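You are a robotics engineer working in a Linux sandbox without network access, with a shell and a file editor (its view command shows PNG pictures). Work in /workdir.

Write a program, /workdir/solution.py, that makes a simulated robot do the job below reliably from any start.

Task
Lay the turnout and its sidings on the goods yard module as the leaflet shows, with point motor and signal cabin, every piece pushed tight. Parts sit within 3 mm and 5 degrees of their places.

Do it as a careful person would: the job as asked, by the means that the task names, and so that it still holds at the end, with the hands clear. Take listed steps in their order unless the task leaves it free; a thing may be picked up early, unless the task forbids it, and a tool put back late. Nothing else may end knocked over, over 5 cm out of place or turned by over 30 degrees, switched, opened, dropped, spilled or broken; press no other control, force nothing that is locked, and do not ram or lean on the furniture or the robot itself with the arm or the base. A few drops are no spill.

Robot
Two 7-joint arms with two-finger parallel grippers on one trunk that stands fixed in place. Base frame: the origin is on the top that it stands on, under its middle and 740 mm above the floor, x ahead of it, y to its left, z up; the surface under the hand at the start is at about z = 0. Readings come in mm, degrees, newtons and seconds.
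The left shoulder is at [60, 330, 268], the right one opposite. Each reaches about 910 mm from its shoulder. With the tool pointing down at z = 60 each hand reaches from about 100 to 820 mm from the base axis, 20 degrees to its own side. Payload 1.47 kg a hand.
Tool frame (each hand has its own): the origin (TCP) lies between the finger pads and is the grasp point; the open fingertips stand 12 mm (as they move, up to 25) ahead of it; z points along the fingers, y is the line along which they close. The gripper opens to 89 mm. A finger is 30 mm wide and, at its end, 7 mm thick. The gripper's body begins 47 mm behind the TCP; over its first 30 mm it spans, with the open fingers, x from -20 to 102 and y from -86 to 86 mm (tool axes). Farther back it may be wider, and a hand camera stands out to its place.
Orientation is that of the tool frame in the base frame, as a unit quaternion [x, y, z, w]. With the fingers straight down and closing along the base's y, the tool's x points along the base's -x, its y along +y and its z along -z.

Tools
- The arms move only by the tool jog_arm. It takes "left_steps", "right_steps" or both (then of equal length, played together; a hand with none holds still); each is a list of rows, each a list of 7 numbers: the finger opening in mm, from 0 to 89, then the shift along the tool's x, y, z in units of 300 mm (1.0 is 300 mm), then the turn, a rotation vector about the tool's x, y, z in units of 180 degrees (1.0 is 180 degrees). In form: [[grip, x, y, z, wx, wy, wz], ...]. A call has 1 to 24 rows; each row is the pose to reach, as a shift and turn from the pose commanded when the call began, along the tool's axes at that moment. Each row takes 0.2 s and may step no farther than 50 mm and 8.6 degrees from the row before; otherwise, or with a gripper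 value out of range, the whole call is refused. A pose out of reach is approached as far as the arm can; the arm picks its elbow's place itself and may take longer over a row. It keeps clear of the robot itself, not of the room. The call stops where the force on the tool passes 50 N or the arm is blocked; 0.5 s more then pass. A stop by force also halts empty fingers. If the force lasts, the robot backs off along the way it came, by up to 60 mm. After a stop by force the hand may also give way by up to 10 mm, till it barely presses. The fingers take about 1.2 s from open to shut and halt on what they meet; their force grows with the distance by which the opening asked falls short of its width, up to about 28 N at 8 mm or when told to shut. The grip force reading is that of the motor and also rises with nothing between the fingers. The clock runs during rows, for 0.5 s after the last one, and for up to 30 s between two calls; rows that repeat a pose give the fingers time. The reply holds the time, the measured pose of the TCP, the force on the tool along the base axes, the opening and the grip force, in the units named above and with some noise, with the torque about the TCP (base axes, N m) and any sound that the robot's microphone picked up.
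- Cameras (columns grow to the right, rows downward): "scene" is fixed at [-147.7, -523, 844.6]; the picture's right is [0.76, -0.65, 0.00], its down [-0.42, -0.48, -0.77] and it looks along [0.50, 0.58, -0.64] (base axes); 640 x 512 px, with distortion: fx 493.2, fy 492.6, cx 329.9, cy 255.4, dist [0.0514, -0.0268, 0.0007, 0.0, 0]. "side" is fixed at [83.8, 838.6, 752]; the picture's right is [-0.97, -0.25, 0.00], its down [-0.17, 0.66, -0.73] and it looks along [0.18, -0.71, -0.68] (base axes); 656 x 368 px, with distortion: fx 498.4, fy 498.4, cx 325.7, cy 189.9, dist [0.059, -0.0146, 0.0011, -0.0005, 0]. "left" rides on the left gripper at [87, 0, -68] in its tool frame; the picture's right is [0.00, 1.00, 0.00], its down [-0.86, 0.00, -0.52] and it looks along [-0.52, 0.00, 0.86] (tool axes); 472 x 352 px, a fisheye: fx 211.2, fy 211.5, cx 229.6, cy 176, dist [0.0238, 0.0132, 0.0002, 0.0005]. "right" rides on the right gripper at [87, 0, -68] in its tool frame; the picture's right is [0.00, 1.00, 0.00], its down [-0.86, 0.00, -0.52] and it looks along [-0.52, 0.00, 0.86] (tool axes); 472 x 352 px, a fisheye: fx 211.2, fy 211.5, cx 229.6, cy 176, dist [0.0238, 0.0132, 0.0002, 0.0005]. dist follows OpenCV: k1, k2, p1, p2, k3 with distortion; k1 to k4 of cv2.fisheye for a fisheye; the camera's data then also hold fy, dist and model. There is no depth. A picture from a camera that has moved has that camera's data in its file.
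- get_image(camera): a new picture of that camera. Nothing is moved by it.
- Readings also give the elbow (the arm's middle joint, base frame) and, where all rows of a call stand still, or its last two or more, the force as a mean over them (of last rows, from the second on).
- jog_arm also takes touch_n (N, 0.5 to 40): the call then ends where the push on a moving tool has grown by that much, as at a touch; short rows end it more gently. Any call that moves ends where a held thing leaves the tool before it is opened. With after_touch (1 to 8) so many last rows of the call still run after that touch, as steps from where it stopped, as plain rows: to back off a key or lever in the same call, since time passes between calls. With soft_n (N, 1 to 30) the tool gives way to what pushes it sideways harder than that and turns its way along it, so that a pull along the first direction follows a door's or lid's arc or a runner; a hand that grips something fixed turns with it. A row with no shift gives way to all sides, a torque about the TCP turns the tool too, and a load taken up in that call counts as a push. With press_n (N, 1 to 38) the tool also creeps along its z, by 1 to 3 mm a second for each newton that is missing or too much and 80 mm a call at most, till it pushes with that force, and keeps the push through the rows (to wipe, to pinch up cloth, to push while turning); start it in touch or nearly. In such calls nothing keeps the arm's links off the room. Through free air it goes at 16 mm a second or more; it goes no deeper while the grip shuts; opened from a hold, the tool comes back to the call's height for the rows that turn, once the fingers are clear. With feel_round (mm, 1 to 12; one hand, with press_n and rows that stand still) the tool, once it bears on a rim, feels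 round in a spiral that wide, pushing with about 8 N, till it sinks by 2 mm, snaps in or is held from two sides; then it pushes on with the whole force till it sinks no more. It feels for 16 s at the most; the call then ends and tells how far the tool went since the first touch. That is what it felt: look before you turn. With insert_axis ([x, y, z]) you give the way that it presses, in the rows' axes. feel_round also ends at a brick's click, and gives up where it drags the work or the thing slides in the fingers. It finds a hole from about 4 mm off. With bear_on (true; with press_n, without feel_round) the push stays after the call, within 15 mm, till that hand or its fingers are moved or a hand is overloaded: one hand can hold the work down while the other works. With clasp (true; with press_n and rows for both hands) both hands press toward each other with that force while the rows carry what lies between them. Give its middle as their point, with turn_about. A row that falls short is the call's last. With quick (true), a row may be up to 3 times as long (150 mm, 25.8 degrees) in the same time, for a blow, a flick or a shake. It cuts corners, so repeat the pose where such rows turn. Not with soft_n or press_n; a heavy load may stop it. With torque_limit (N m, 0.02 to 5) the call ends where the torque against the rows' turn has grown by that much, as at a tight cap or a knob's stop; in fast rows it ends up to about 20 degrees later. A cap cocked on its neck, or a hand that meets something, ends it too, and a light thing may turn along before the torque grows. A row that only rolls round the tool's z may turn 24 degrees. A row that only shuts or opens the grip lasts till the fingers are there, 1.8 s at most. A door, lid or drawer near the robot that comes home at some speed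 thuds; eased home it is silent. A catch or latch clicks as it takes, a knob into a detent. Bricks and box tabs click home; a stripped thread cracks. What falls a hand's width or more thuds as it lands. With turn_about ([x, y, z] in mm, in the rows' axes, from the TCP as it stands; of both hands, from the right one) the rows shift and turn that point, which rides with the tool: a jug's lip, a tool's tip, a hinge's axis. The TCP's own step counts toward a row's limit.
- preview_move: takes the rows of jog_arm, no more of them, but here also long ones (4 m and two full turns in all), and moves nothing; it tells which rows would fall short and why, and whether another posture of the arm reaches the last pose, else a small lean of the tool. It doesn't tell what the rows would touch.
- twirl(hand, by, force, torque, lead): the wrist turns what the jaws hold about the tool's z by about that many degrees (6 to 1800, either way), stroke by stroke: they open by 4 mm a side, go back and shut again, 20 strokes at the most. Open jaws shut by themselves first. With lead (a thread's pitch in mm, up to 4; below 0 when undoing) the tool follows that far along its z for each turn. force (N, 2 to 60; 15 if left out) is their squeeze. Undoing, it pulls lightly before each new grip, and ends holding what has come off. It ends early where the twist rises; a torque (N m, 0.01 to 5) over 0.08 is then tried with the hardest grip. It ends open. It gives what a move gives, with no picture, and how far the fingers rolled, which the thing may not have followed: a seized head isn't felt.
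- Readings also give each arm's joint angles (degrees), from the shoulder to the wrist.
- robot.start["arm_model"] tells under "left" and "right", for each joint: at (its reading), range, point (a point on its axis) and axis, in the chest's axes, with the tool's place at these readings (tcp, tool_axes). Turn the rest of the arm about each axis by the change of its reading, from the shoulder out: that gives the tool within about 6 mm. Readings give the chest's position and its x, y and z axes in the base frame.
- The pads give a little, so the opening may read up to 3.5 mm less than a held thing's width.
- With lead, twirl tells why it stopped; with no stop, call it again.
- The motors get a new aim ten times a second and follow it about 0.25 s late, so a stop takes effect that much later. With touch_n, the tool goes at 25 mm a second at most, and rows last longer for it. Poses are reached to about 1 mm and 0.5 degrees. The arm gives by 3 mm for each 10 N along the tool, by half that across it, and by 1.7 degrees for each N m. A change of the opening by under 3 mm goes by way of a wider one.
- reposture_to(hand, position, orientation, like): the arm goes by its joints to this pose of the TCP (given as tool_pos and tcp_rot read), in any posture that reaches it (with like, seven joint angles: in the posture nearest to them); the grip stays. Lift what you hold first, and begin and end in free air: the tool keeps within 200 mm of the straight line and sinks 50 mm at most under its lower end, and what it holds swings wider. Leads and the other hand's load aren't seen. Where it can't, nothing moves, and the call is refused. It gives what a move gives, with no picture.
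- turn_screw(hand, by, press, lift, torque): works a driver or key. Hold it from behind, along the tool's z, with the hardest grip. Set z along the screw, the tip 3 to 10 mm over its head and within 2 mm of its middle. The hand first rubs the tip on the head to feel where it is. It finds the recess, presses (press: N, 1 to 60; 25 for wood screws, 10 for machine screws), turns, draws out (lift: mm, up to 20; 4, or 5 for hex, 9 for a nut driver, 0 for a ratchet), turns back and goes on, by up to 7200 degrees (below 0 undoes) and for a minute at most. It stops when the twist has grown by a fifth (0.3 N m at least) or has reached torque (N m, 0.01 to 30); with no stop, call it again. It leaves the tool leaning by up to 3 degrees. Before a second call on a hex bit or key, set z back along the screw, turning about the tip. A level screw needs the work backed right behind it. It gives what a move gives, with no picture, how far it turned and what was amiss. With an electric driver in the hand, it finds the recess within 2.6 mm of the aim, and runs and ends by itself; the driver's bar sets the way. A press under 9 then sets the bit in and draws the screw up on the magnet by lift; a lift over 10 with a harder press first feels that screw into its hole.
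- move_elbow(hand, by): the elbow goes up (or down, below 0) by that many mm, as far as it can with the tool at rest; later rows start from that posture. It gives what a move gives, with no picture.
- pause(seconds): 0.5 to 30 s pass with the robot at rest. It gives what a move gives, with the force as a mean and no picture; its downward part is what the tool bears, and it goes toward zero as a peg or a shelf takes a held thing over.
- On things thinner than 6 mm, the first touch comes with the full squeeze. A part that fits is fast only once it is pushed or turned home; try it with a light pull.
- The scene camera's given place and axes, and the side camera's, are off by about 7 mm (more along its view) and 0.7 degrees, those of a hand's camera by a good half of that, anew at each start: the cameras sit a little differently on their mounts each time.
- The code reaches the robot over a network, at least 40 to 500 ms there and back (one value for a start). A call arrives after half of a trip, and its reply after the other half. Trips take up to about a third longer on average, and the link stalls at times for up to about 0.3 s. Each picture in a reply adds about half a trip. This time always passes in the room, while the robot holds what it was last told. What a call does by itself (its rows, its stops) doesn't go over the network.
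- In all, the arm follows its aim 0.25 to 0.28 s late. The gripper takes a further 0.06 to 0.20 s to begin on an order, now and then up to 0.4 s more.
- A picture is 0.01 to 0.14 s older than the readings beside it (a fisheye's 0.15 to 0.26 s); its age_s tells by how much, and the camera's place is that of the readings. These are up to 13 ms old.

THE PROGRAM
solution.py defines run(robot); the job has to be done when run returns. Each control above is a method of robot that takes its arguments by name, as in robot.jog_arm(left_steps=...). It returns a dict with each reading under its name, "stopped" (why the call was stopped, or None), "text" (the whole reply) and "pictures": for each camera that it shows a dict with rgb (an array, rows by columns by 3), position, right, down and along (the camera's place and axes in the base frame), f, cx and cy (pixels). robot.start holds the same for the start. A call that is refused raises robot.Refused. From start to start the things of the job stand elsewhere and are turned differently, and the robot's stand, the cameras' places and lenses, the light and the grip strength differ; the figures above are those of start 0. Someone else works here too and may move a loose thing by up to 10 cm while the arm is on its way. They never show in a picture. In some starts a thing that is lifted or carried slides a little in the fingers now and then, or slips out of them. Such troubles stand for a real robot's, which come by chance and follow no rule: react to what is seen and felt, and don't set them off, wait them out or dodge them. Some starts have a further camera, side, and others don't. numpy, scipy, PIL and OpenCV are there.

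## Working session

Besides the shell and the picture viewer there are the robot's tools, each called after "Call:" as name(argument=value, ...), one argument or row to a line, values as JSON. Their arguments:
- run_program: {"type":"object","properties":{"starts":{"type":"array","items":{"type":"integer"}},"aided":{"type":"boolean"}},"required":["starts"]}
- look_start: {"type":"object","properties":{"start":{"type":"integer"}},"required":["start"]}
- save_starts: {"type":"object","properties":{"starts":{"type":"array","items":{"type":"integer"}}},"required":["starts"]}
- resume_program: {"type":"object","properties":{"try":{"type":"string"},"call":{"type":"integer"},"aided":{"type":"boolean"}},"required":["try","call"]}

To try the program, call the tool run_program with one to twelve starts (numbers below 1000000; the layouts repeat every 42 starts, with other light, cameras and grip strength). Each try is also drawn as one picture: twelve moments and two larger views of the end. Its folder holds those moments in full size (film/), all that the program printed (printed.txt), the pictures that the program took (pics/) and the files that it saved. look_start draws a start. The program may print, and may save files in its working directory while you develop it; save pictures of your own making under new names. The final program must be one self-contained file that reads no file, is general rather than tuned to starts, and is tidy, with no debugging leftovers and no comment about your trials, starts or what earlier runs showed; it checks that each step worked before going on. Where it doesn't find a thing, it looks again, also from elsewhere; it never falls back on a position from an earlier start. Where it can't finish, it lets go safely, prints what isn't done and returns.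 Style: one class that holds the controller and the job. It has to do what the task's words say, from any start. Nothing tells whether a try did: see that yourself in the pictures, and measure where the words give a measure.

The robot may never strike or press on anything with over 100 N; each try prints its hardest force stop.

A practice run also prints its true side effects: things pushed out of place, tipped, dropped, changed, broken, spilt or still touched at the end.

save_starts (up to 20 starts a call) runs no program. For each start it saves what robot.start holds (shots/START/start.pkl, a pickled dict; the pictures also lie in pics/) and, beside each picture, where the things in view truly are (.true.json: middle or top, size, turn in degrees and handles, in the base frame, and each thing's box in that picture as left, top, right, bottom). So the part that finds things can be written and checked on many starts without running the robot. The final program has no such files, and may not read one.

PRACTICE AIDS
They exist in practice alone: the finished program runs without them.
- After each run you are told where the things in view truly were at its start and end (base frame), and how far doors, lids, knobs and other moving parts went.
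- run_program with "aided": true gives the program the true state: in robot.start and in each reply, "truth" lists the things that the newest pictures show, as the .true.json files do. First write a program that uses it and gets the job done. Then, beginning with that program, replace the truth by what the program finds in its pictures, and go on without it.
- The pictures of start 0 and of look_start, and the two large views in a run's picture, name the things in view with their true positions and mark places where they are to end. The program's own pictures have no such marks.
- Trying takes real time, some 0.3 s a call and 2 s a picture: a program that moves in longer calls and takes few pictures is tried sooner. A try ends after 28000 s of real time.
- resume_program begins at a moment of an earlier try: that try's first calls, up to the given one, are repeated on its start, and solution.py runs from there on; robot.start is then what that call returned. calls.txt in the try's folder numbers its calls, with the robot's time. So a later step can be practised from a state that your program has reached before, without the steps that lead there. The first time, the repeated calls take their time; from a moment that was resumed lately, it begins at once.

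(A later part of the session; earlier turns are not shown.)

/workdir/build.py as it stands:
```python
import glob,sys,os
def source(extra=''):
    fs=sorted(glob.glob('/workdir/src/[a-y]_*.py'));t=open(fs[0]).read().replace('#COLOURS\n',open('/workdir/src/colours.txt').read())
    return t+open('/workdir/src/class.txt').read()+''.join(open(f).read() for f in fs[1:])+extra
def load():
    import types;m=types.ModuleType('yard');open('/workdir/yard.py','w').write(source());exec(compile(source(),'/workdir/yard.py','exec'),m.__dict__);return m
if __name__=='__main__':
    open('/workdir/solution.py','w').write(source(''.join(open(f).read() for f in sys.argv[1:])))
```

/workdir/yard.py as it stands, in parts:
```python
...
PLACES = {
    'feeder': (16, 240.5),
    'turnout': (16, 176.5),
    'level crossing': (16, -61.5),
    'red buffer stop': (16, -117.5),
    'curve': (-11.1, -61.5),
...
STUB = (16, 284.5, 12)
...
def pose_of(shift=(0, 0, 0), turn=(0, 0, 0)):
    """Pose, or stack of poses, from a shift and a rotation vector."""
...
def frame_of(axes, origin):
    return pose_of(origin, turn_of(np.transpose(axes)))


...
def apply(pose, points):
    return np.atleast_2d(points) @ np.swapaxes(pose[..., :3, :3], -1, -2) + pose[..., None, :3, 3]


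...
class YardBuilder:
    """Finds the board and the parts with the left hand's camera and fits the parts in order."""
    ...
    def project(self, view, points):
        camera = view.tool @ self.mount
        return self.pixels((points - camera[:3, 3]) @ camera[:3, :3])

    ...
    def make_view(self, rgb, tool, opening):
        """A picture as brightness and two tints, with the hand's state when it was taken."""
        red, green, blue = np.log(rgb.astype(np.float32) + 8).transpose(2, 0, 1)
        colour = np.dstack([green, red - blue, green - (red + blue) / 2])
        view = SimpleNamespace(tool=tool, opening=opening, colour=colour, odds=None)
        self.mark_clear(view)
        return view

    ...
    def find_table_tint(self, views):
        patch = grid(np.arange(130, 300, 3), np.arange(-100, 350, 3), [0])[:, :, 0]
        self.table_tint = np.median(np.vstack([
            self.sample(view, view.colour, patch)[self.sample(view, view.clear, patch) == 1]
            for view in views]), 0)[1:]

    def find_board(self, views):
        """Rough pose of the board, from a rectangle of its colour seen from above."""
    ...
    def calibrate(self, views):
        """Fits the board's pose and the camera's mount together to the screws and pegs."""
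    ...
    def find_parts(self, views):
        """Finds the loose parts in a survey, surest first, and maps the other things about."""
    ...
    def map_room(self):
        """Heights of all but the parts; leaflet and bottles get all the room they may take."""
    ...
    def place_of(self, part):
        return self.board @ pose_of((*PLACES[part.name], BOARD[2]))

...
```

```bash
cd /workdir && cat > rp.py <<'E'
# offline replay of the surveys of a run from its saved pictures
from off import *
import json,glob,types,sys
from PIL import Image
def load(run,s):
    st=pickle.load(open(f'shots/{s}/start.pkl','rb'));b=YardBuilder(types.SimpleNamespace(start=st));m=b.mount.copy()
    def view(n,o=89):
        j=json.load(open(f'{run}/pics/{n:03d}_left.json'));rgb=np.array(Image.open(f'{run}/pics/{n:03d}_left.png').convert('RGB'))
        v=b.make_view(rgb,frame_of([j['right'],j['down'],j['along']],j['position'])@np.linalg.inv(m),o);v.rgb=rgb;return v
    ns=[int(f.split('/')[-1][:-10]) for f in sorted(glob.glob(run+'/pics/*_left.json'))][1:]
    V=[view(n) for n in ns[:13]];b.find_table_tint(V[:7]);b.find_board(V[:7]);b.map_room();b.calibrate(V)
    b.parts['stub'].pose=b.board@pose_of(STUB);b.parts['stub'].seated=True
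    return b,view,V,ns
def near(b):
    c=apply(np.linalg.inv(b.board),b.clutter);return c[(abs(c[:,1])<330)&(c[:,0]>-330)]
if __name__=='__main__':
    b,view,V,ns=load('runs/044_start37',37)
    b.find_parts(V[:7]);print(b.board[:2,3]);print(0,near(b).round())
    ims=[]
    for k,seat,nn in ((1,3,(221,224,227,230,233,237,240)),(2,6,(405,408,411,414,417,420,423)),(3,6,(514,517,520,523,527,530,533))):
        for n in list(PLACES)[:seat]: b.parts[n].pose=b.place_of(b.parts[n]);b.parts[n].seated=True
        W=[view(n) for n in nn];b.find_parts(W);print(k,near(b).round().tolist())
        for v in W[1:3]:
            im=cv2.resize(v.rgb[...,::-1],None,fx=2,fy=2)
            for p in b.project(v,b.clutter+(0,0,8)): cv2.circle(im,tuple((p*2+.5).astype(int)),1,(255,0,255),-1)
            ims.append(im[:560,300:900])
    cv2.imwrite('chk37_clutter.png',np.vstack([np.hstack(ims[0::2]),np.hstack(ims[1::2])]))
E
OMP_NUM_THREADS=1 python rp.py
```

```text
[440.43440059 367.75201004]
0 [[-328.  316.    0.]
 [-328.  319.    0.]
 [-328.  322.    0.]
 ...
 [  56.  322.    0.]
 [  56.  325.    0.]
 [  56.  328.    0.]]
1 [[-328.0, 313.0, 0.0], [-328.0, 316.0, 0.0], [-328.0, 319.0, 0.0], [-328.0, 322.0, 0.0], [-328.0, 325.0, 0.0], [-328.0, 328.0, 0.0], [-325.0, 313.0, 0.0], [-325.0, 316.0, 0.0], [-325.0, 319.0, 0.0], [-325.0, 322.0, 0.0], [-325.0, 325.0, 0.0], [-325.0, 328.0, 0.0], [-322.0, 313.0, 0.0], [-322.0, 316.0, 0.0], [-322.0, 319.0, 0.0], [-322.0, 322.0, 0.0], [-322.0, 325.0, 0.0], [-322.0, 328.0, 0.0], [-319.0, 316.0, 0.0], [-319.0, 319.0, 0.0], [-319.0, 322.0, 0.0], [-319.0, 325.0, 0.0], [-319.0, 328.0, 0.0], [-316.0, 316.0, 0.0], [-316.0, 319.0, 0.0], [-316.0, 322.0, 0.0], [-316.0, 325.0, 0.0], [-316.0, 328.0, 0.0], [-313.0, 316.0, 0.0], [-313.0, 319.0, 0.0], [-313.0, 322.0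, 0.0], [-313.0, 325.0, 0.0], [-313.0, 328.0, 0.0], [-310.0, 316.0, 0.0], [-310.0, 319.0, 0.0], [-310.0, 322.0, 0.0], [-310.0, 325.0, 0.0], [-310.0, 328.0, 0.0], [-307.0, 313.0, 0.0], [-307.0, 316.0, 0.0], [-307.0, 319.0, 0.0], [-307.0, 322.0, 0.0], [-307.0, 325.0, 0.0], [-307.0, 328.0, 0.0], [-304.0, 313.0, 0.0], [-304.0, 316.0, 0.0], [-304.0, 319.0, 0.0], [-304.0, 322.0, 0.0], [-304.0, 325.0, 0.0], [-304.0, 328.0, 0.0], [-301.0, 316.0, 0.0], [-301.0, 319.0, 0.0], [-301.0, 322.0, 0.0], [-301.0, 325.0, 0.0], [-301.0, 328.0, 0.0], [-298.0, 316.0, 0.0], [-298.0, 319.0, 0.0], [-298.0, 322.0, 0.0], [-298.0, 325.0, 0.0], [-298.0, 328.0, 0.0], [-295.0, 316.0, 0.0], [-295.0, 319.0, 0.0], [-295.0, 322.0, 0.0], [-295.0, 325.0, 0.0], [-295.0, 328.0, 0.0], [-292.0, 316.0, 0.0], [-292.0, 319.0, 0.0], [-292.0, 322.0, 0.0], [-292.0, 325.0, 0.0], [-292.0, 328.0, 0.0], [-289.0, 316.0, 0.0], [-289.0, 319.0, 0.0], [-289.0, 322.0, 0.0], [-289.0, 325.0, 0.0], [-289.0, 328.0, 0.0], [-286.0, 316.0, 0.0], [-286.0, 319.0, 0.0], [-286.0, 322.0, 0.0], [-286.0, 325.0, 0.0], [-286.0, 328.0, 0.0], [-283.0, 316.0, 0.0], [-283.0, 319.0, 0.0], [-283.0, 322.0, 0.0], [-283.0, 325.0, 0.0], [-283.0, 328.0, 0.0], [-280.0, 316.0, 0.0], [-280.0, 319.0, 0.0], [-280.0, 322.0, 0.0], [-280.0, 325.0, 0.0], [-280.0, 328.0, 0.0], [-277.0, 313.0, 0.0], [-277.0, 316.0, 0.0], [-277.0, 319.0, 0.0], [-277.0, 322.0, 0.0], [-277.0, 325.0, 0.0], [-277.0, 328.0, 0.0], [-274.0, 313.0, 0.0], [-274.0, 316.0, 0.0], [-274.0, 319.0, 0.0], [-274.0, 322.0, 0.0], [-274.0, 325.0, 0.0], [-274.0, 328.0, 0.0], [-271.0, 313.0, 0.0], [-271.0, 316.0, 0.0], [-271.0, 319.0, 0.0], [-271.0, 322.0, 0.0], [-271.0, 325.0, 0.0], [-271.0, 328.0, 0.0], [-268.0, 316.0, 0.0], [-268.0, 319.0, 0.0], [-268.0, 322.0, 0.0], [-268.0, 325.0, 0.0], [-268.0, 328.0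, 0.0], [-265.0, 316.0, 0.0], [-265.0, 319.0, 0.0], [-265.0, 322.0, 0.0], [-265.0, 325.0, 0.0], [-265.0, 328.0, 0.0], [-262.0, 316.0, 0.0], [-262.0, 319.0, 0.0], [-262.0, 322.0, 0.0], [-262.0, 325.0, 0.0], [-262.0, 328.0, 0.0], [-259.0, 316.0, 0.0], [-259.0, 319.0, 0.0], [-259.0, 322.0, 0.0], [-259.0, 325.0, 0.0], [-259.0, 328.0, 0.0], [-256.0, 316.0, 0.0], [-256.0, 319.0, 0.0], [-256.0, 322.0, 0.0], [-256.0, 325.0, 0.0], [-256.0, 328.0, 0.0], [-253.0, 313.0, 0.0], [-253.0, 316.0, 0.0], [-253.0, 319.0, 0.0], [-253.0, 322.0, 0.0], [-253.0, 325.0, 0.0], [-253.0, 328.0, 0.0], [-250.0, 313.0, 0.0], [-250.0, 316.0, 0.0], [-250.0, 319.0, 0.0], [-250.0, 322.0, 0.0], [-250.0, 325.0, 0.0], [-250.0, 328.0, 0.0], [-247.0, 313.0, 0.0], [-247.0, 316.0, 0.0], [-247.0, 319.0, 0.0], [-247.0, 322.0, 0.0], [-247.0, 325.0, 0.0], [-247.0, 328.0, 0.0], [-244.0, 313.0, 0.0], [-244.0, 316.0, 0.0], [-244.0, 319.0, 0.0], [-244.0, 322.0, 0.0], [-244.0, 325.0, 0.0], [-244.0, 328.0, 0.0], [-241.0, 316.0, 0.0], [-241.0, 319.0, 0.0], [-241.0, 322.0, 0.0], [-241.0, 325.0, 0.0], [-241.0, 328.0, 0.0], [-238.0, 316.0, 0.0], [-238.0, 319.0, 0.0], [-238.0, 322.0, 0.0], [-238.0, 325.0, 0.0], [-238.0, 328.0, 0.0], [-235.0, 313.0, 0.0], [-235.0, 316.0, 0.0], [-235.0, 319.0, 0.0], [-235.0, 322.0, 0.0], [-235.0, 325.0, 0.0], [-235.0, 328.0, 0.0], [-232.0, 313.0, 0.0], [-232.0, 316.0, 0.0], [-232.0, 319.0, 0.0], [-232.0, 322.0, 0.0], [-232.0, 325.0, 0.0], [-232.0, 328.0, 0.0], [-229.0, 313.0, 0.0], [-229.0, 316.0, 0.0], [-229.0, 319.0, 0.0], [-229.0, 322.0, 0.0], [-229.0, 325.0, 0.0], [-229.0, 328.0, 0.0], [-226.0, 313.0, 0.0], [-226.0, 316.0, 0.0], [-226.0, 319.0, 0.0], [-226.0, 322.0, 0.0], [-226.0, 325.0, 0.0], [-226.0, 328.0, 0.0], [-223.0, 316.0, 0.0], [-223.0, 319.0, 0.0], [-223.0, 322.0, 0.0], [-223.0, 325.0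, 0.0], [-223.0, 328.0, 0.0], [-220.0, 316.0, 0.0], [-220.0, 319.0, 0.0], [-220.0, 322.0, 0.0], [-220.0, 325.0, 0.0], [-220.0, 328.0, 0.0], [-217.0, 316.0, 0.0], [-217.0, 319.0, 0.0], [-217.0, 322.0, 0.0], [-217.0, 325.0, 0.0], [-217.0, 328.0, 0.0], [-214.0, 316.0, 0.0], [-214.0, 319.0, 0.0], [-214.0, 322.0, 0.0], [-214.0, 325.0, 0.0], [-214.0, 328.0, 0.0], [-211.0, 316.0, 0.0], [-211.0, 319.0, 0.0], [-211.0, 322.0, 0.0], [-211.0, 325.0, 0.0], [-211.0, 328.0, 0.0], [-208.0, 313.0, 0.0], [-208.0, 316.0, 0.0], [-208.0, 319.0, 0.0], [-208.0, 322.0, 0.0], [-208.0, 325.0, 0.0], [-208.0, 328.0, 0.0], [-205.0, 313.0, 0.0], [-205.0, 316.0, 0.0], [-205.0, 319.0, 0.0], [-205.0, 322.0, 0.0], [-205.0, 325.0, 0.0], [-205.0, 328.0, 0.0], [-202.0, 313.0, 0.0], [-202.0, 316.0, 0.0], [-202.0, 319.0, 0.0], [-202.0, 322.0, 0.0], [-202.0, 325.0, 0.0], [-202.0, 328.0, 0.0], [-199.0, 313.0, 0.0], [-199.0, 316.0, 0.0], [-199.0, 319.0, 0.0], [-199.0, 322.0, 0.0], [-199.0, 325.0, 0.0], [-199.0, 328.0, 0.0], [-196.0, 313.0, 0.0], [-196.0, 316.0, 0.0], [-196.0, 319.0, 0.0], [-196.0, 322.0, 0.0], [-196.0, 325.0, 0.0], [-196.0, 328.0, 0.0], [-193.0, 313.0, 0.0], [-193.0, 316.0, 0.0], [-193.0, 319.0, 0.0], [-193.0, 322.0, 0.0], [-193.0, 325.0, 0.0], [-193.0, 328.0, 0.0], [-190.0, 313.0, 0.0], [-190.0, 316.0, 0.0], [-190.0, 319.0, 0.0], [-190.0, 322.0, 0.0], [-190.0, 325.0, 0.0], [-190.0, 328.0, 0.0], [-187.0, 313.0, 0.0], [-187.0, 316.0, 0.0], [-187.0, 319.0, 0.0], [-187.0, 322.0, 0.0], [-187.0, 325.0, 0.0], [-187.0, 328.0, 0.0], [-184.0, 313.0, 0.0], [-184.0, 316.0, 0.0], [-184.0, 319.0, 0.0], [-184.0, 322.0, 0.0], [-184.0, 325.0, 0.0], [-184.0, 328.0, 0.0], [-181.0, 313.0, 0.0], [-181.0, 316.0, 0.0], [-181.0, 319.0, 0.0], [-181.0, 322.0, 0.0], [-181.0, 325.0, 0.0], [-181.0, 328.0, 0.0], [-178.0, 313.0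, 0.0], [-178.0, 316.0, 0.0], [-178.0, 319.0, 0.0], [-178.0, 322.0, 0.0], [-178.0, 325.0, 0.0], [-178.0, 328.0, 0.0], [-175.0, 316.0, 0.0], [-175.0, 319.0, 0.0], [-175.0, 322.0, 0.0], [-175.0, 325.0, 0.0], [-175.0, 328.0, 0.0], [-172.0, 316.0, 0.0], [-172.0, 319.0, 0.0], [-172.0, 322.0, 0.0], [-172.0, 325.0, 0.0], [-172.0, 328.0, 0.0], [-169.0, 316.0, 0.0], [-169.0, 319.0, 0.0], [-169.0, 322.0, 0.0], [-169.0, 325.0, 0.0], [-169.0, 328.0, 0.0], [-166.0, 316.0, 0.0], [-166.0, 319.0, 0.0], [-166.0, 322.0, 0.0], [-166.0, 325.0, 0.0], [-166.0, 328.0, 0.0], [-163.0, 316.0, 0.0], [-163.0, 319.0, 0.0], [-163.0, 322.0, 0.0], [-163.0, 325.0, 0.0], [-163.0, 328.0, 0.0], [-160.0, 316.0, 0.0], [-160.0, 319.0, 0.0], [-160.0, 322.0, 0.0], [-160.0, 325.0, 0.0], [-160.0, 328.0, 0.0], [-157.0, 313.0, 0.0], [-157.0, 316.0, 0.0], [-157.0, 319.0, 0.0], [-157.0, 322.0, 0.0], [-157.0, 325.0, 0.0], [-157.0, 328.0, 0.0], [-154.0, 313.0, 0.0], [-154.0, 316.0, 0.0], [-154.0, 319.0, 0.0], [-154.0, 322.0, 0.0], [-154.0, 325.0, 0.0], [-154.0, 328.0, 0.0], [-151.0, 316.0, 0.0], [-151.0, 319.0, 0.0], [-151.0, 322.0, 0.0], [-151.0, 325.0, 0.0], [-151.0, 328.0, 0.0], [-148.0, 316.0, 0.0], [-148.0, 319.0, 0.0], [-148.0, 322.0, 0.0], [-148.0, 325.0, 0.0], [-148.0, 328.0, 0.0], [-145.0, 316.0, 0.0], [-145.0, 319.0, 0.0], [-145.0, 322.0, 0.0], [-145.0, 325.0, 0.0], [-145.0, 328.0, 0.0], [-142.0, 313.0, 0.0], [-142.0, 316.0, 0.0], [-142.0, 319.0, 0.0], [-142.0, 322.0, 0.0], [-142.0, 325.0, 0.0], [-142.0, 328.0, 0.0], [-139.0, 313.0, 0.0], [-139.0, 316.0, 0.0], [-139.0, 319.0, 0.0], [-139.0, 322.0, 0.0], [-139.0, 325.0, 0.0], [-139.0, 328.0, 0.0], [-136.0, 316.0, 0.0], [-136.0, 319.0, 0.0], [-136.0, 322.0, 0.0], [-136.0, 325.0, 0.0], [-136.0, 328.0, 0.0], [-133.0, 316.0, 0.0], [-133.0, 319.0, 0.0], [-133.0, 322.0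, 0.0], [-133.0, 325.0, 0.0], [-133.0, 328.0, 0.0], [-130.0, 316.0, 0.0], [-130.0, 319.0, 0.0], [-130.0, 322.0, 0.0], [-130.0, 325.0, 0.0], [-130.0, 328.0, 0.0], [-127.0, 313.0, 0.0], [-127.0, 316.0, 0.0], [-127.0, 319.0, 0.0], [-127.0, 322.0, 0.0], [-127.0, 325.0, 0.0], [-127.0, 328.0, 0.0], [-124.0, 313.0, 0.0], [-124.0, 316.0, 0.0], [-124.0, 319.0, 0.0], [-124.0, 322.0, 0.0], [-124.0, 325.0, 0.0], [-124.0, 328.0, 0.0], [-121.0, 316.0, 0.0], [-121.0, 319.0, 0.0], [-121.0, 322.0, 0.0], [-121.0, 325.0, 0.0], [-121.0, 328.0, 0.0], [-118.0, 316.0, 0.0], [-118.0, 319.0, 0.0], [-118.0, 322.0, 0.0], [-118.0, 325.0, 0.0], [-118.0, 328.0, 0.0], [-115.0, 316.0, 0.0], [-115.0, 319.0, 0.0], [-115.0, 322.0, 0.0], [-115.0, 325.0, 0.0], [-115.0, 328.0, 0.0], [-112.0, 316.0, 0.0], [-112.0, 319.0, 0.0], [-112.0, 322.0, 0.0], [-112.0, 325.0, 0.0], [-112.0, 328.0, 0.0], [-109.0, 313.0, 0.0], [-109.0, 316.0, 0.0], [-109.0, 319.0, 0.0], [-109.0, 322.0, 0.0], [-109.0, 325.0, 0.0], [-109.0, 328.0, 0.0], [-106.0, 313.0, 0.0], [-106.0, 316.0, 0.0], [-106.0, 319.0, 0.0], [-106.0, 322.0, 0.0], [-106.0, 325.0, 0.0], [-106.0, 328.0, 0.0], [-103.0, 313.0, 0.0], [-103.0, 316.0, 0.0], [-103.0, 319.0, 0.0], [-103.0, 322.0, 0.0], [-103.0, 325.0, 0.0], [-103.0, 328.0, 0.0], [-100.0, 313.0, 0.0], [-100.0, 316.0, 0.0], [-100.0, 319.0, 0.0], [-100.0, 322.0, 0.0], [-100.0, 325.0, 0.0], [-100.0, 328.0, 0.0], [-97.0, 313.0, 0.0], [-97.0, 316.0, 0.0], [-97.0, 319.0, 0.0], [-97.0, 322.0, 0.0], [-97.0, 325.0, 0.0], [-97.0, 328.0, 0.0], [-94.0, 316.0, 0.0], [-94.0, 319.0, 0.0], [-94.0, 322.0, 0.0], [-94.0, 325.0, 0.0], [-94.0, 328.0, 0.0], [-91.0, 316.0, 0.0], [-91.0, 319.0, 0.0], [-91.0, 322.0, 0.0], [-91.0, 325.0, 0.0], [-91.0, 328.0, 0.0], [-88.0, 316.0, 0.0], [-88.0, 319.0, 0.0], [-88.0, 322.0, 0.0], [-88.0,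 325.0, 0.0], [-88.0, 328.0, 0.0], [-85.0, 316.0, 0.0], [-85.0, 319.0, 0.0], [-85.0, 322.0, 0.0], [-85.0, 325.0, 0.0], [-85.0, 328.0, 0.0], [-82.0, 316.0, 0.0], [-82.0, 319.0, 0.0], [-82.0, 322.0, 0.0], [-82.0, 325.0, 0.0], [-82.0, 328.0, 0.0], [-79.0, 316.0, 0.0], [-79.0, 319.0, 0.0], [-79.0, 322.0, 0.0], [-79.0, 325.0, 0.0], [-79.0, 328.0, 0.0], [-76.0, 313.0, 0.0], [-76.0, 316.0, 0.0], [-76.0, 319.0, 0.0], [-76.0, 322.0, 0.0], [-76.0, 325.0, 0.0], [-76.0, 328.0, 0.0], [-73.0, 313.0, 0.0], [-73.0, 316.0, 0.0], [-73.0, 319.0, 0.0], [-73.0, 322.0, 0.0], [-73.0, 325.0, 0.0], [-73.0, 328.0, 0.0], [-70.0, 316.0, 0.0], [-70.0, 319.0, 0.0], [-70.0, 322.0, 0.0], [-70.0, 325.0, 0.0], [-70.0, 328.0, 0.0], [-67.0, 316.0, 0.0], [-67.0, 319.0, 0.0], [-67.0, 322.0, 0.0], [-67.0, 325.0, 0.0], [-67.0, 328.0, 0.0], [-64.0, 316.0, 0.0], [-64.0, 319.0, 0.0], [-64.0, 322.0, 0.0], [-64.0, 325.0, 0.0], [-64.0, 328.0, 0.0], [-61.0, 316.0, 0.0], [-61.0, 319.0, 0.0], [-61.0, 322.0, 0.0], [-61.0, 325.0, 0.0], [-61.0, 328.0, 0.0], [-58.0, 316.0, 0.0], [-58.0, 319.0, 0.0], [-58.0, 322.0, 0.0], [-58.0, 325.0, 0.0], [-58.0, 328.0, 0.0], [-55.0, 316.0, 0.0], [-55.0, 319.0, 0.0], [-55.0, 322.0, 0.0], [-55.0, 325.0, 0.0], [-55.0, 328.0, 0.0], [-52.0, 316.0, 0.0], [-52.0, 319.0, 0.0], [-52.0, 322.0, 0.0], [-52.0, 325.0, 0.0], [-52.0, 328.0, 0.0], [-49.0, 316.0, 0.0], [-49.0, 319.0, 0.0], [-49.0, 322.0, 0.0], [-49.0, 325.0, 0.0], [-49.0, 328.0, 0.0], [-46.0, 316.0, 0.0], [-46.0, 319.0, 0.0], [-46.0, 322.0, 0.0], [-46.0, 325.0, 0.0], [-46.0, 328.0, 0.0], [-43.0, 316.0, 0.0], [-43.0, 319.0, 0.0], [-43.0, 322.0, 0.0], [-43.0, 325.0, 0.0], [-43.0, 328.0, 0.0], [-40.0, 316.0, 0.0], [-40.0, 319.0, 0.0], [-40.0, 322.0, 0.0], [-40.0, 325.0, 0.0], [-40.0, 328.0, 0.0], [-37.0, 316.0, 0.0], [-37.0, 319.0, 0.0], [-37.0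, 322.0, 0.0], [-37.0, 325.0, 0.0], [-37.0, 328.0, 0.0], [-34.0, 316.0, 0.0], [-34.0, 319.0, 0.0], [-34.0, 322.0, 0.0], [-34.0, 325.0, 0.0], [-34.0, 328.0, 0.0], [-31.0, 316.0, 0.0], [-31.0, 319.0, 0.0], [-31.0, 322.0, 0.0], [-31.0, 325.0, 0.0], [-31.0, 328.0, 0.0], [-28.0, 316.0, 0.0], [-28.0, 319.0, 0.0], [-28.0, 322.0, 0.0], [-28.0, 325.0, 0.0], [-28.0, 328.0, 0.0], [-25.0, 316.0, 0.0], [-25.0, 319.0, 0.0], [-25.0, 322.0, 0.0], [-25.0, 325.0, 0.0], [-25.0, 328.0, 0.0], [-22.0, 316.0, 0.0], [-22.0, 319.0, 0.0], [-22.0, 322.0, 0.0], [-22.0, 325.0, 0.0], [-22.0, 328.0, 0.0], [-19.0, 316.0, 0.0], [-19.0, 319.0, 0.0], [-19.0, 322.0, 0.0], [-19.0, 325.0, 0.0], [-19.0, 328.0, 0.0], [-16.0, 316.0, 0.0], [-16.0, 319.0, 0.0], [-16.0, 322.0, 0.0], [-16.0, 325.0, 0.0], [-16.0, 328.0, 0.0], [-13.0, 316.0, 0.0], [-13.0, 319.0, 0.0], [-13.0, 322.0, 0.0], [-13.0, 325.0, 0.0], [-13.0, 328.0, 0.0], [-10.0, 313.0, 0.0], [-10.0, 316.0, 0.0], [-10.0, 319.0, 0.0], [-10.0, 322.0, 0.0], [-10.0, 325.0, 0.0], [-10.0, 328.0, 0.0], [-7.0, 313.0, 0.0], [-7.0, 316.0, 0.0], [-7.0, 319.0, 0.0], [-7.0, 322.0, 0.0], [-7.0, 325.0, 0.0], [-7.0, 328.0, 0.0], [-4.0, 313.0, 0.0], [-4.0, 316.0, 0.0], [-4.0, 319.0, 0.0], [-4.0, 322.0, 0.0], [-4.0, 325.0, 0.0], [-4.0, 328.0, 0.0], [-1.0, 313.0, 0.0], [-1.0, 316.0, 0.0], [-1.0, 319.0, 0.0], [-1.0, 322.0, 0.0], [-1.0, 325.0, 0.0], [-1.0, 328.0, 0.0], [2.0, 313.0, 0.0], [2.0, 316.0, 0.0], [2.0, 319.0, 0.0], [2.0, 322.0, 0.0], [2.0, 325.0, 0.0], [2.0, 328.0, 0.0], [5.0, 313.0, 0.0], [5.0, 316.0, 0.0], [5.0, 319.0, 0.0], [5.0, 322.0, 0.0], [5.0, 325.0, 0.0], [5.0, 328.0, 0.0], [8.0, 313.0, 0.0], [8.0, 316.0, 0.0], [8.0, 319.0, 0.0], [8.0, 322.0, 0.0], [8.0, 325.0, 0.0], [8.0, 328.0, 0.0], [11.0, 313.0, 0.0], [11.0, 316.0, 0.0], [11.0, 319.0, 0.0], [11.0, 322.0, 0.0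], [11.0, 325.0, 0.0], [11.0, 328.0, 0.0], [14.0, 313.0, 0.0], [14.0, 316.0, 0.0], [14.0, 319.0, 0.0], [14.0, 322.0, 0.0], [14.0, 325.0, 0.0], [14.0, 328.0, 0.0], [17.0, 313.0, 0.0], [17.0, 316.0, 0.0], [17.0, 319.0, 0.0], [17.0, 322.0, 0.0], [17.0, 325.0, 0.0], [17.0, 328.0, 0.0], [20.0, 316.0, 0.0], [20.0, 319.0, 0.0], [20.0, 322.0, 0.0], [20.0, 325.0, 0.0], [20.0, 328.0, 0.0], [23.0, 316.0, 0.0], [23.0, 319.0, 0.0], [23.0, 322.0, 0.0], [23.0, 325.0, 0.0], [23.0, 328.0, 0.0], [26.0, 316.0, 0.0], [26.0, 319.0, 0.0], [26.0, 322.0, 0.0], [26.0, 325.0, 0.0], [26.0, 328.0, 0.0], [29.0, 316.0, 0.0], [29.0, 319.0, 0.0], [29.0, 322.0, 0.0], [29.0, 325.0, 0.0], [29.0, 328.0, 0.0], [32.0, 316.0, 0.0], [32.0, 319.0, 0.0], [32.0, 322.0, 0.0], [32.0, 325.0, 0.0], [32.0, 328.0, 0.0], [35.0, 316.0, 0.0], [35.0, 319.0, 0.0], [35.0, 322.0, 0.0], [35.0, 325.0, 0.0], [35.0, 328.0, 0.0], [38.0, 316.0, 0.0], [38.0, 319.0, 0.0], [38.0, 322.0, 0.0], [38.0, 325.0, 0.0], [38.0, 328.0, 0.0], [41.0, 316.0, 0.0], [41.0, 319.0, 0.0], [41.0, 322.0, 0.0], [41.0, 325.0, 0.0], [41.0, 328.0, 0.0], [44.0, 316.0, 0.0], [44.0, 319.0, 0.0], [44.0, 322.0, 0.0], [44.0, 325.0, 0.0], [44.0, 328.0, 0.0], [47.0, 316.0, 0.0], [47.0, 319.0, 0.0], [47.0, 322.0, 0.0], [47.0, 325.0, 0.0], [47.0, 328.0, 0.0], [50.0, 316.0, 0.0], [50.0, 319.0, 0.0], [50.0, 322.0, 0.0], [50.0, 325.0, 0.0], [50.0, 328.0, 0.0], [53.0, 316.0, 0.0], [53.0, 319.0, 0.0], [53.0, 322.0, 0.0], [53.0, 325.0, 0.0], [53.0, 328.0, 0.0], [57.0, -242.0, 12.0], [57.0, -239.0, 12.0], [57.0, -236.0, 12.0], [57.0, -233.0, 12.0], [57.0, -230.0, 12.0], [57.0, -227.0, 12.0], [57.0, -224.0, 12.0], [57.0, -221.0, 12.0], [57.0, -218.0, 12.0], [57.0, -215.0, 12.0], [57.0, -212.0, 12.0], [57.0, -209.0, 12.0], [57.0, -206.0, 12.0], [57.0, -203.0, 12.0], [57.0, -200.0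, 12.0], [57.0, -197.0, 12.0], [57.0, -194.0, 12.0], [57.0, -191.0, 12.0], [57.0, -188.0, 12.0], [57.0, -185.0, 12.0], [57.0, -182.0, 12.0], [57.0, -179.0, 12.0], [57.0, -176.0, 12.0], [57.0, -173.0, 12.0], [57.0, -170.0, 12.0], [57.0, -167.0, 12.0], [57.0, -164.0, 12.0], [57.0, -161.0, 12.0], [57.0, -158.0, 12.0], [57.0, -155.0, 12.0], [57.0, -152.0, 12.0], [57.0, -149.0, 12.0], [57.0, -146.0, 12.0], [57.0, -143.0, 12.0], [57.0, -140.0, 12.0], [57.0, -137.0, 12.0], [57.0, -134.0, 12.0], [57.0, -131.0, 12.0], [57.0, -128.0, 12.0], [57.0, -125.0, 12.0], [57.0, -122.0, 12.0], [57.0, -119.0, 12.0], [57.0, -116.0, 12.0], [57.0, -113.0, 12.0], [57.0, -110.0, 12.0], [57.0, -107.0, 12.0], [57.0, -104.0, 12.0], [57.0, -101.0, 12.0], [57.0, -98.0, 12.0], [57.0, -95.0, 12.0], [57.0, -92.0, 12.0], [57.0, -89.0, 12.0], [57.0, -86.0, 12.0], [57.0, -83.0, 12.0], [57.0, -80.0, 12.0], [57.0, -77.0, 12.0], [57.0, -74.0, 12.0], [57.0, -71.0, 12.0], [57.0, -68.0, 12.0], [57.0, -65.0, 12.0], [57.0, -62.0, 12.0], [57.0, -59.0, 12.0], [57.0, -56.0, 12.0], [57.0, -53.0, 12.0], [57.0, -50.0, 12.0], [57.0, -47.0, 12.0], [57.0, -44.0, 12.0], [57.0, -41.0, 12.0], [57.0, -38.0, 12.0], [57.0, -35.0, 12.0], [57.0, -32.0, 12.0], [57.0, -29.0, 12.0], [57.0, -26.0, 12.0], [57.0, -23.0, 12.0], [57.0, -20.0, 12.0], [57.0, -17.0, 12.0], [57.0, -14.0, 12.0], [57.0, -11.0, 12.0], [57.0, -8.0, 12.0], [57.0, -5.0, 12.0], [57.0, -2.0, 12.0], [57.0, 1.0, 12.0], [57.0, 4.0, 12.0], [57.0, 7.0, 12.0], [57.0, 10.0, 12.0], [57.0, 13.0, 12.0], [57.0, 16.0, 12.0], [57.0, 19.0, 12.0], [57.0, 22.0, 12.0], [57.0, 25.0, 12.0], [57.0, 28.0, 12.0], [57.0, 31.0, 12.0], [57.0, 34.0, 12.0], [57.0, 37.0, 12.0], [57.0, 40.0, 12.0], [57.0, 43.0, 12.0], [57.0, 46.0, 12.0], [57.0, 49.0, 12.0], [57.0, 52.0, 12.0], [57.0, 55.0, 12.0],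 [57.0, 58.0, 12.0], [57.0, 61.0, 12.0], [57.0, 64.0, 12.0], [57.0, 67.0, 12.0], [57.0, 70.0, 12.0], [57.0, 73.0, 12.0], [57.0, 76.0, 12.0], [57.0, 79.0, 12.0], [57.0, 82.0, 12.0], [57.0, 85.0, 12.0], [57.0, 88.0, 12.0], [57.0, 91.0, 12.0], [57.0, 94.0, 12.0], [57.0, 97.0, 12.0], [57.0, 100.0, 12.0], [57.0, 103.0, 12.0], [57.0, 106.0, 12.0], [57.0, 109.0, 12.0], [57.0, 112.0, 12.0], [57.0, 115.0, 12.0], [57.0, 118.0, 12.0], [57.0, 121.0, 12.0], [57.0, 124.0, 12.0], [57.0, 127.0, 12.0], [57.0, 130.0, 12.0], [57.0, 133.0, 12.0], [57.0, 136.0, 12.0], [57.0, 139.0, 12.0], [57.0, 142.0, 12.0], [57.0, 145.0, 12.0], [57.0, 148.0, 12.0], [57.0, 151.0, 12.0], [57.0, 154.0, 12.0], [57.0, 157.0, 12.0], [57.0, 160.0, 12.0], [57.0, 163.0, 12.0], [56.0, 319.0, 0.0], [56.0, 322.0, 0.0], [56.0, 325.0, 0.0], [56.0, 328.0, 0.0]]
< truncated lines 10-11 >
...0, 0.0], [-259.0, 328.0, 0.0], [-256.0, 313.0, 0.0], [-256.0, 316.0, 0.0], [-256.0, 319.0, 0.0], [-256.0, 322.0, 0.0], [-256.0, 325.0, 0.0], [-256.0, 328.0, 0.0], [-253.0, 316.0, 0.0], [-253.0, 319.0, 0.0], [-253.0, 322.0, 0.0], [-253.0, 325.0, 0.0], [-253.0, 328.0, 0.0], [-250.0, 316.0, 0.0], [-250.0, 319.0, 0.0], [-250.0, 322.0, 0.0], [-250.0, 325.0, 0.0], [-250.0, 328.0, 0.0], [-247.0, 316.0, 0.0], [-247.0, 319.0, 0.0], [-247.0, 322.0, 0.0], [-247.0, 325.0, 0.0], [-247.0, 328.0, 0.0], [-244.0, 316.0, 0.0], [-244.0, 319.0, 0.0], [-244.0, 322.0, 0.0], [-244.0, 325.0, 0.0], [-244.0, 328.0, 0.0], [-241.0, 316.0, 0.0], [-241.0, 319.0, 0.0], [-241.0, 322.0, 0.0], [-241.0, 325.0, 0.0], [-241.0, 328.0, 0.0], [-238.0, 313.0, 0.0], [-238.0, 316.0, 0.0], [-238.0, 319.0, 0.0], [-238.0, 322.0, 0.0], [-238.0, 325.0, 0.0], [-238.0, 328.0, 0.0], [-235.0, 313.0, 0.0], [-235.0, 316.0, 0.0], [-235.0, 319.0, 0.0], [-235.0, 322.0, 0.0], [-235.0, 325.0,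 0.0], [-235.0, 328.0, 0.0], [-232.0, 313.0, 0.0], [-232.0, 316.0, 0.0], [-232.0, 319.0, 0.0], [-232.0, 322.0, 0.0], [-232.0, 325.0, 0.0], [-232.0, 328.0, 0.0], [-229.0, 313.0, 0.0], [-229.0, 316.0, 0.0], [-229.0, 319.0, 0.0], [-229.0, 322.0, 0.0], [-229.0, 325.0, 0.0], [-229.0, 328.0, 0.0], [-226.0, 313.0, 0.0], [-226.0, 316.0, 0.0], [-226.0, 319.0, 0.0], [-226.0, 322.0, 0.0], [-226.0, 325.0, 0.0], [-226.0, 328.0, 0.0], [-223.0, 313.0, 0.0], [-223.0, 316.0, 0.0], [-223.0, 319.0, 0.0], [-223.0, 322.0, 0.0], [-223.0, 325.0, 0.0], [-223.0, 328.0, 0.0], [-220.0, 316.0, 0.0], [-220.0, 319.0, 0.0], [-220.0, 322.0, 0.0], [-220.0, 325.0, 0.0], [-220.0, 328.0, 0.0], [-217.0, 316.0, 0.0], [-217.0, 319.0, 0.0], [-217.0, 322.0, 0.0], [-217.0, 325.0, 0.0], [-217.0, 328.0, 0.0], [-214.0, 313.0, 0.0], [-214.0, 316.0, 0.0], [-214.0, 319.0, 0.0], [-214.0, 322.0, 0.0], [-214.0, 325.0, 0.0], [-214.0, 328.0, 0.0], [-211.0, 313.0, 0.0], [-211.0, 316.0, 0.0], [-211.0, 319.0, 0.0], [-211.0, 322.0, 0.0], [-211.0, 325.0, 0.0], [-211.0, 328.0, 0.0], [-208.0, 313.0, 0.0], [-208.0, 316.0, 0.0], [-208.0, 319.0, 0.0], [-208.0, 322.0, 0.0], [-208.0, 325.0, 0.0], [-208.0, 328.0, 0.0], [-205.0, 313.0, 0.0], [-205.0, 316.0, 0.0], [-205.0, 319.0, 0.0], [-205.0, 322.0, 0.0], [-205.0, 325.0, 0.0], [-205.0, 328.0, 0.0], [-202.0, 313.0, 0.0], [-202.0, 316.0, 0.0], [-202.0, 319.0, 0.0], [-202.0, 322.0, 0.0], [-202.0, 325.0, 0.0], [-202.0, 328.0, 0.0], [-199.0, 313.0, 0.0], [-199.0, 316.0, 0.0], [-199.0, 319.0, 0.0], [-199.0, 322.0, 0.0], [-199.0, 325.0, 0.0], [-199.0, 328.0, 0.0], [-196.0, 313.0, 0.0], [-196.0, 316.0, 0.0], [-196.0, 319.0, 0.0], [-196.0, 322.0, 0.0], [-196.0, 325.0, 0.0], [-196.0, 328.0, 0.0], [-193.0, 313.0, 0.0], [-193.0, 316.0, 0.0], [-193.0, 319.0, 0.0], [-193.0, 322.0, 0.0], [-193.0, 325.0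, 0.0], [-193.0, 328.0, 0.0], [-190.0, 313.0, 0.0], [-190.0, 316.0, 0.0], [-190.0, 319.0, 0.0], [-190.0, 322.0, 0.0], [-190.0, 325.0, 0.0], [-190.0, 328.0, 0.0], [-187.0, 313.0, 0.0], [-187.0, 316.0, 0.0], [-187.0, 319.0, 0.0], [-187.0, 322.0, 0.0], [-187.0, 325.0, 0.0], [-187.0, 328.0, 0.0], [-184.0, 313.0, 0.0], [-184.0, 316.0, 0.0], [-184.0, 319.0, 0.0], [-184.0, 322.0, 0.0], [-184.0, 325.0, 0.0], [-184.0, 328.0, 0.0], [-181.0, 313.0, 0.0], [-181.0, 316.0, 0.0], [-181.0, 319.0, 0.0], [-181.0, 322.0, 0.0], [-181.0, 325.0, 0.0], [-181.0, 328.0, 0.0], [-178.0, 313.0, 0.0], [-178.0, 316.0, 0.0], [-178.0, 319.0, 0.0], [-178.0, 322.0, 0.0], [-178.0, 325.0, 0.0], [-178.0, 328.0, 0.0], [-175.0, 313.0, 0.0], [-175.0, 316.0, 0.0], [-175.0, 319.0, 0.0], [-175.0, 322.0, 0.0], [-175.0, 325.0, 0.0], [-175.0, 328.0, 0.0], [-172.0, 313.0, 0.0], [-172.0, 316.0, 0.0], [-172.0, 319.0, 0.0], [-172.0, 322.0, 0.0], [-172.0, 325.0, 0.0], [-172.0, 328.0, 0.0], [-169.0, 313.0, 0.0], [-169.0, 316.0, 0.0], [-169.0, 319.0, 0.0], [-169.0, 322.0, 0.0], [-169.0, 325.0, 0.0], [-169.0, 328.0, 0.0], [-166.0, 313.0, 0.0], [-166.0, 316.0, 0.0], [-166.0, 319.0, 0.0], [-166.0, 322.0, 0.0], [-166.0, 325.0, 0.0], [-166.0, 328.0, 0.0], [-163.0, 313.0, 0.0], [-163.0, 316.0, 0.0], [-163.0, 319.0, 0.0], [-163.0, 322.0, 0.0], [-163.0, 325.0, 0.0], [-163.0, 328.0, 0.0], [-160.0, 313.0, 0.0], [-160.0, 316.0, 0.0], [-160.0, 319.0, 0.0], [-160.0, 322.0, 0.0], [-160.0, 325.0, 0.0], [-160.0, 328.0, 0.0], [-157.0, 316.0, 0.0], [-157.0, 319.0, 0.0], [-157.0, 322.0, 0.0], [-157.0, 325.0, 0.0], [-157.0, 328.0, 0.0], [-154.0, 316.0, 0.0], [-154.0, 319.0, 0.0], [-154.0, 322.0, 0.0], [-154.0, 325.0, 0.0], [-154.0, 328.0, 0.0], [-151.0, 316.0, 0.0], [-151.0, 319.0, 0.0], [-151.0, 322.0, 0.0], [-151.0, 325.0, 0.0], [-151.0, 328.0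, 0.0], [-148.0, 316.0, 0.0], [-148.0, 319.0, 0.0], [-148.0, 322.0, 0.0], [-148.0, 325.0, 0.0], [-148.0, 328.0, 0.0], [-145.0, 316.0, 0.0], [-145.0, 319.0, 0.0], [-145.0, 322.0, 0.0], [-145.0, 325.0, 0.0], [-145.0, 328.0, 0.0], [-142.0, 313.0, 0.0], [-142.0, 316.0, 0.0], [-142.0, 319.0, 0.0], [-142.0, 322.0, 0.0], [-142.0, 325.0, 0.0], [-142.0, 328.0, 0.0], [-139.0, 313.0, 0.0], [-139.0, 316.0, 0.0], [-139.0, 319.0, 0.0], [-139.0, 322.0, 0.0], [-139.0, 325.0, 0.0], [-139.0, 328.0, 0.0], [-136.0, 313.0, 0.0], [-136.0, 316.0, 0.0], [-136.0, 319.0, 0.0], [-136.0, 322.0, 0.0], [-136.0, 325.0, 0.0], [-136.0, 328.0, 0.0], [-133.0, 313.0, 0.0], [-133.0, 316.0, 0.0], [-133.0, 319.0, 0.0], [-133.0, 322.0, 0.0], [-133.0, 325.0, 0.0], [-133.0, 328.0, 0.0], [-130.0, 313.0, 0.0], [-130.0, 316.0, 0.0], [-130.0, 319.0, 0.0], [-130.0, 322.0, 0.0], [-130.0, 325.0, 0.0], [-130.0, 328.0, 0.0], [-127.0, 313.0, 0.0], [-127.0, 316.0, 0.0], [-127.0, 319.0, 0.0], [-127.0, 322.0, 0.0], [-127.0, 325.0, 0.0], [-127.0, 328.0, 0.0], [-124.0, 313.0, 0.0], [-124.0, 316.0, 0.0], [-124.0, 319.0, 0.0], [-124.0, 322.0, 0.0], [-124.0, 325.0, 0.0], [-124.0, 328.0, 0.0], [-121.0, 313.0, 0.0], [-121.0, 316.0, 0.0], [-121.0, 319.0, 0.0], [-121.0, 322.0, 0.0], [-121.0, 325.0, 0.0], [-121.0, 328.0, 0.0], [-118.0, 316.0, 0.0], [-118.0, 319.0, 0.0], [-118.0, 322.0, 0.0], [-118.0, 325.0, 0.0], [-118.0, 328.0, 0.0], [-115.0, 316.0, 0.0], [-115.0, 319.0, 0.0], [-115.0, 322.0, 0.0], [-115.0, 325.0, 0.0], [-115.0, 328.0, 0.0], [-112.0, 316.0, 0.0], [-112.0, 319.0, 0.0], [-112.0, 322.0, 0.0], [-112.0, 325.0, 0.0], [-112.0, 328.0, 0.0], [-109.0, 316.0, 0.0], [-109.0, 319.0, 0.0], [-109.0, 322.0, 0.0], [-109.0, 325.0, 0.0], [-109.0, 328.0, 0.0], [-106.0, 316.0, 0.0], [-106.0, 319.0, 0.0], [-106.0, 322.0, 0.0], [-106.0, 325.0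, 0.0], [-106.0, 328.0, 0.0], [-103.0, 316.0, 0.0], [-103.0, 319.0, 0.0], [-103.0, 322.0, 0.0], [-103.0, 325.0, 0.0], [-103.0, 328.0, 0.0], [-100.0, 316.0, 0.0], [-100.0, 319.0, 0.0], [-100.0, 322.0, 0.0], [-100.0, 325.0, 0.0], [-100.0, 328.0, 0.0], [-97.0, 313.0, 0.0], [-97.0, 316.0, 0.0], [-97.0, 319.0, 0.0], [-97.0, 322.0, 0.0], [-97.0, 325.0, 0.0], [-97.0, 328.0, 0.0], [-94.0, 313.0, 0.0], [-94.0, 316.0, 0.0], [-94.0, 319.0, 0.0], [-94.0, 322.0, 0.0], [-94.0, 325.0, 0.0], [-94.0, 328.0, 0.0], [-91.0, 313.0, 0.0], [-91.0, 316.0, 0.0], [-91.0, 319.0, 0.0], [-91.0, 322.0, 0.0], [-91.0, 325.0, 0.0], [-91.0, 328.0, 0.0], [-88.0, 313.0, 0.0], [-88.0, 316.0, 0.0], [-88.0, 319.0, 0.0], [-88.0, 322.0, 0.0], [-88.0, 325.0, 0.0], [-88.0, 328.0, 0.0], [-85.0, 313.0, 0.0], [-85.0, 316.0, 0.0], [-85.0, 319.0, 0.0], [-85.0, 322.0, 0.0], [-85.0, 325.0, 0.0], [-85.0, 328.0, 0.0], [-82.0, 313.0, 0.0], [-82.0, 316.0, 0.0], [-82.0, 319.0, 0.0], [-82.0, 322.0, 0.0], [-82.0, 325.0, 0.0], [-82.0, 328.0, 0.0], [-79.0, 316.0, 0.0], [-79.0, 319.0, 0.0], [-79.0, 322.0, 0.0], [-79.0, 325.0, 0.0], [-79.0, 328.0, 0.0], [-76.0, 316.0, 0.0], [-76.0, 319.0, 0.0], [-76.0, 322.0, 0.0], [-76.0, 325.0, 0.0], [-76.0, 328.0, 0.0], [-73.0, 316.0, 0.0], [-73.0, 319.0, 0.0], [-73.0, 322.0, 0.0], [-73.0, 325.0, 0.0], [-73.0, 328.0, 0.0], [-70.0, 316.0, 0.0], [-70.0, 319.0, 0.0], [-70.0, 322.0, 0.0], [-70.0, 325.0, 0.0], [-70.0, 328.0, 0.0], [-67.0, 316.0, 0.0], [-67.0, 319.0, 0.0], [-67.0, 322.0, 0.0], [-67.0, 325.0, 0.0], [-67.0, 328.0, 0.0], [-64.0, 316.0, 0.0], [-64.0, 319.0, 0.0], [-64.0, 322.0, 0.0], [-64.0, 325.0, 0.0], [-64.0, 328.0, 0.0], [-61.0, 316.0, 0.0], [-61.0, 319.0, 0.0], [-61.0, 322.0, 0.0], [-61.0, 325.0, 0.0], [-61.0, 328.0, 0.0], [-58.0, 316.0, 0.0], [-58.0, 319.0, 0.0], [-58.0, 322.0, 0.0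], [-58.0, 325.0, 0.0], [-58.0, 328.0, 0.0], [-55.0, 316.0, 0.0], [-55.0, 319.0, 0.0], [-55.0, 322.0, 0.0], [-55.0, 325.0, 0.0], [-55.0, 328.0, 0.0], [-52.0, 316.0, 0.0], [-52.0, 319.0, 0.0], [-52.0, 322.0, 0.0], [-52.0, 325.0, 0.0], [-52.0, 328.0, 0.0], [-49.0, 316.0, 0.0], [-49.0, 319.0, 0.0], [-49.0, 322.0, 0.0], [-49.0, 325.0, 0.0], [-49.0, 328.0, 0.0], [-46.0, 316.0, 0.0], [-46.0, 319.0, 0.0], [-46.0, 322.0, 0.0], [-46.0, 325.0, 0.0], [-46.0, 328.0, 0.0], [-43.0, 316.0, 0.0], [-43.0, 319.0, 0.0], [-43.0, 322.0, 0.0], [-43.0, 325.0, 0.0], [-43.0, 328.0, 0.0], [-40.0, 316.0, 0.0], [-40.0, 319.0, 0.0], [-40.0, 322.0, 0.0], [-40.0, 325.0, 0.0], [-40.0, 328.0, 0.0], [-37.0, 316.0, 0.0], [-37.0, 319.0, 0.0], [-37.0, 322.0, 0.0], [-37.0, 325.0, 0.0], [-37.0, 328.0, 0.0], [-34.0, 316.0, 0.0], [-34.0, 319.0, 0.0], [-34.0, 322.0, 0.0], [-34.0, 325.0, 0.0], [-34.0, 328.0, 0.0], [-31.0, 316.0, 0.0], [-31.0, 319.0, 0.0], [-31.0, 322.0, 0.0], [-31.0, 325.0, 0.0], [-31.0, 328.0, 0.0], [-28.0, 316.0, 0.0], [-28.0, 319.0, 0.0], [-28.0, 322.0, 0.0], [-28.0, 325.0, 0.0], [-28.0, 328.0, 0.0], [-25.0, 316.0, 0.0], [-25.0, 319.0, 0.0], [-25.0, 322.0, 0.0], [-25.0, 325.0, 0.0], [-25.0, 328.0, 0.0], [-22.0, 316.0, 0.0], [-22.0, 319.0, 0.0], [-22.0, 322.0, 0.0], [-22.0, 325.0, 0.0], [-22.0, 328.0, 0.0], [-19.0, 316.0, 0.0], [-19.0, 319.0, 0.0], [-19.0, 322.0, 0.0], [-19.0, 325.0, 0.0], [-19.0, 328.0, 0.0], [-16.0, 316.0, 0.0], [-16.0, 319.0, 0.0], [-16.0, 322.0, 0.0], [-16.0, 325.0, 0.0], [-16.0, 328.0, 0.0], [-13.0, 316.0, 0.0], [-13.0, 319.0, 0.0], [-13.0, 322.0, 0.0], [-13.0, 325.0, 0.0], [-13.0, 328.0, 0.0], [-10.0, 316.0, 0.0], [-10.0, 319.0, 0.0], [-10.0, 322.0, 0.0], [-10.0, 325.0, 0.0], [-10.0, 328.0, 0.0], [-7.0, 316.0, 0.0], [-7.0, 319.0, 0.0], [-7.0, 322.0, 0.0], [-7.0, 325.0, 0.0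], [-7.0, 328.0, 0.0], [-4.0, 316.0, 0.0], [-4.0, 319.0, 0.0], [-4.0, 322.0, 0.0], [-4.0, 325.0, 0.0], [-4.0, 328.0, 0.0], [-1.0, 316.0, 0.0], [-1.0, 319.0, 0.0], [-1.0, 322.0, 0.0], [-1.0, 325.0, 0.0], [-1.0, 328.0, 0.0], [2.0, 316.0, 0.0], [2.0, 319.0, 0.0], [2.0, 322.0, 0.0], [2.0, 325.0, 0.0], [2.0, 328.0, 0.0], [5.0, 316.0, 0.0], [5.0, 319.0, 0.0], [5.0, 322.0, 0.0], [5.0, 325.0, 0.0], [5.0, 328.0, 0.0], [8.0, 316.0, 0.0], [8.0, 319.0, 0.0], [8.0, 322.0, 0.0], [8.0, 325.0, 0.0], [8.0, 328.0, 0.0], [11.0, 316.0, 0.0], [11.0, 319.0, 0.0], [11.0, 322.0, 0.0], [11.0, 325.0, 0.0], [11.0, 328.0, 0.0], [14.0, 316.0, 0.0], [14.0, 319.0, 0.0], [14.0, 322.0, 0.0], [14.0, 325.0, 0.0], [14.0, 328.0, 0.0], [17.0, 316.0, 0.0], [17.0, 319.0, 0.0], [17.0, 322.0, 0.0], [17.0, 325.0, 0.0], [17.0, 328.0, 0.0], [20.0, 316.0, 0.0], [20.0, 319.0, 0.0], [20.0, 322.0, 0.0], [20.0, 325.0, 0.0], [20.0, 328.0, 0.0], [23.0, 316.0, 0.0], [23.0, 319.0, 0.0], [23.0, 322.0, 0.0], [23.0, 325.0, 0.0], [23.0, 328.0, 0.0], [26.0, 316.0, 0.0], [26.0, 319.0, 0.0], [26.0, 322.0, 0.0], [26.0, 325.0, 0.0], [26.0, 328.0, 0.0], [29.0, 316.0, 0.0], [29.0, 319.0, 0.0], [29.0, 322.0, 0.0], [29.0, 325.0, 0.0], [29.0, 328.0, 0.0], [32.0, 316.0, 0.0], [32.0, 319.0, 0.0], [32.0, 322.0, 0.0], [32.0, 325.0, 0.0], [32.0, 328.0, 0.0], [35.0, 313.0, 0.0], [35.0, 316.0, 0.0], [35.0, 319.0, 0.0], [35.0, 322.0, 0.0], [35.0, 325.0, 0.0], [35.0, 328.0, 0.0], [38.0, 316.0, 0.0], [38.0, 319.0, 0.0], [38.0, 322.0, 0.0], [38.0, 325.0, 0.0], [38.0, 328.0, 0.0], [41.0, 316.0, 0.0], [41.0, 319.0, 0.0], [41.0, 322.0, 0.0], [41.0, 325.0, 0.0], [41.0, 328.0, 0.0], [44.0, 316.0, 0.0], [44.0, 319.0, 0.0], [44.0, 322.0, 0.0], [44.0, 325.0, 0.0], [44.0, 328.0, 0.0], [47.0, 316.0, 0.0], [47.0, 319.0, 0.0], [47.0, 322.0, 0.0], [47.0, 325.0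, 0.0], [47.0, 328.0, 0.0], [50.0, 316.0, 0.0], [50.0, 319.0, 0.0], [50.0, 322.0, 0.0], [50.0, 325.0, 0.0], [50.0, 328.0, 0.0], [53.0, 316.0, 0.0], [53.0, 319.0, 0.0], [53.0, 322.0, 0.0], [53.0, 325.0, 0.0], [53.0, 328.0, 0.0], [56.0, 313.0, 0.0], [56.0, 316.0, 0.0], [56.0, 319.0, 0.0], [56.0, 322.0, 0.0], [56.0, 325.0, 0.0], [56.0, 328.0, 0.0]]
```

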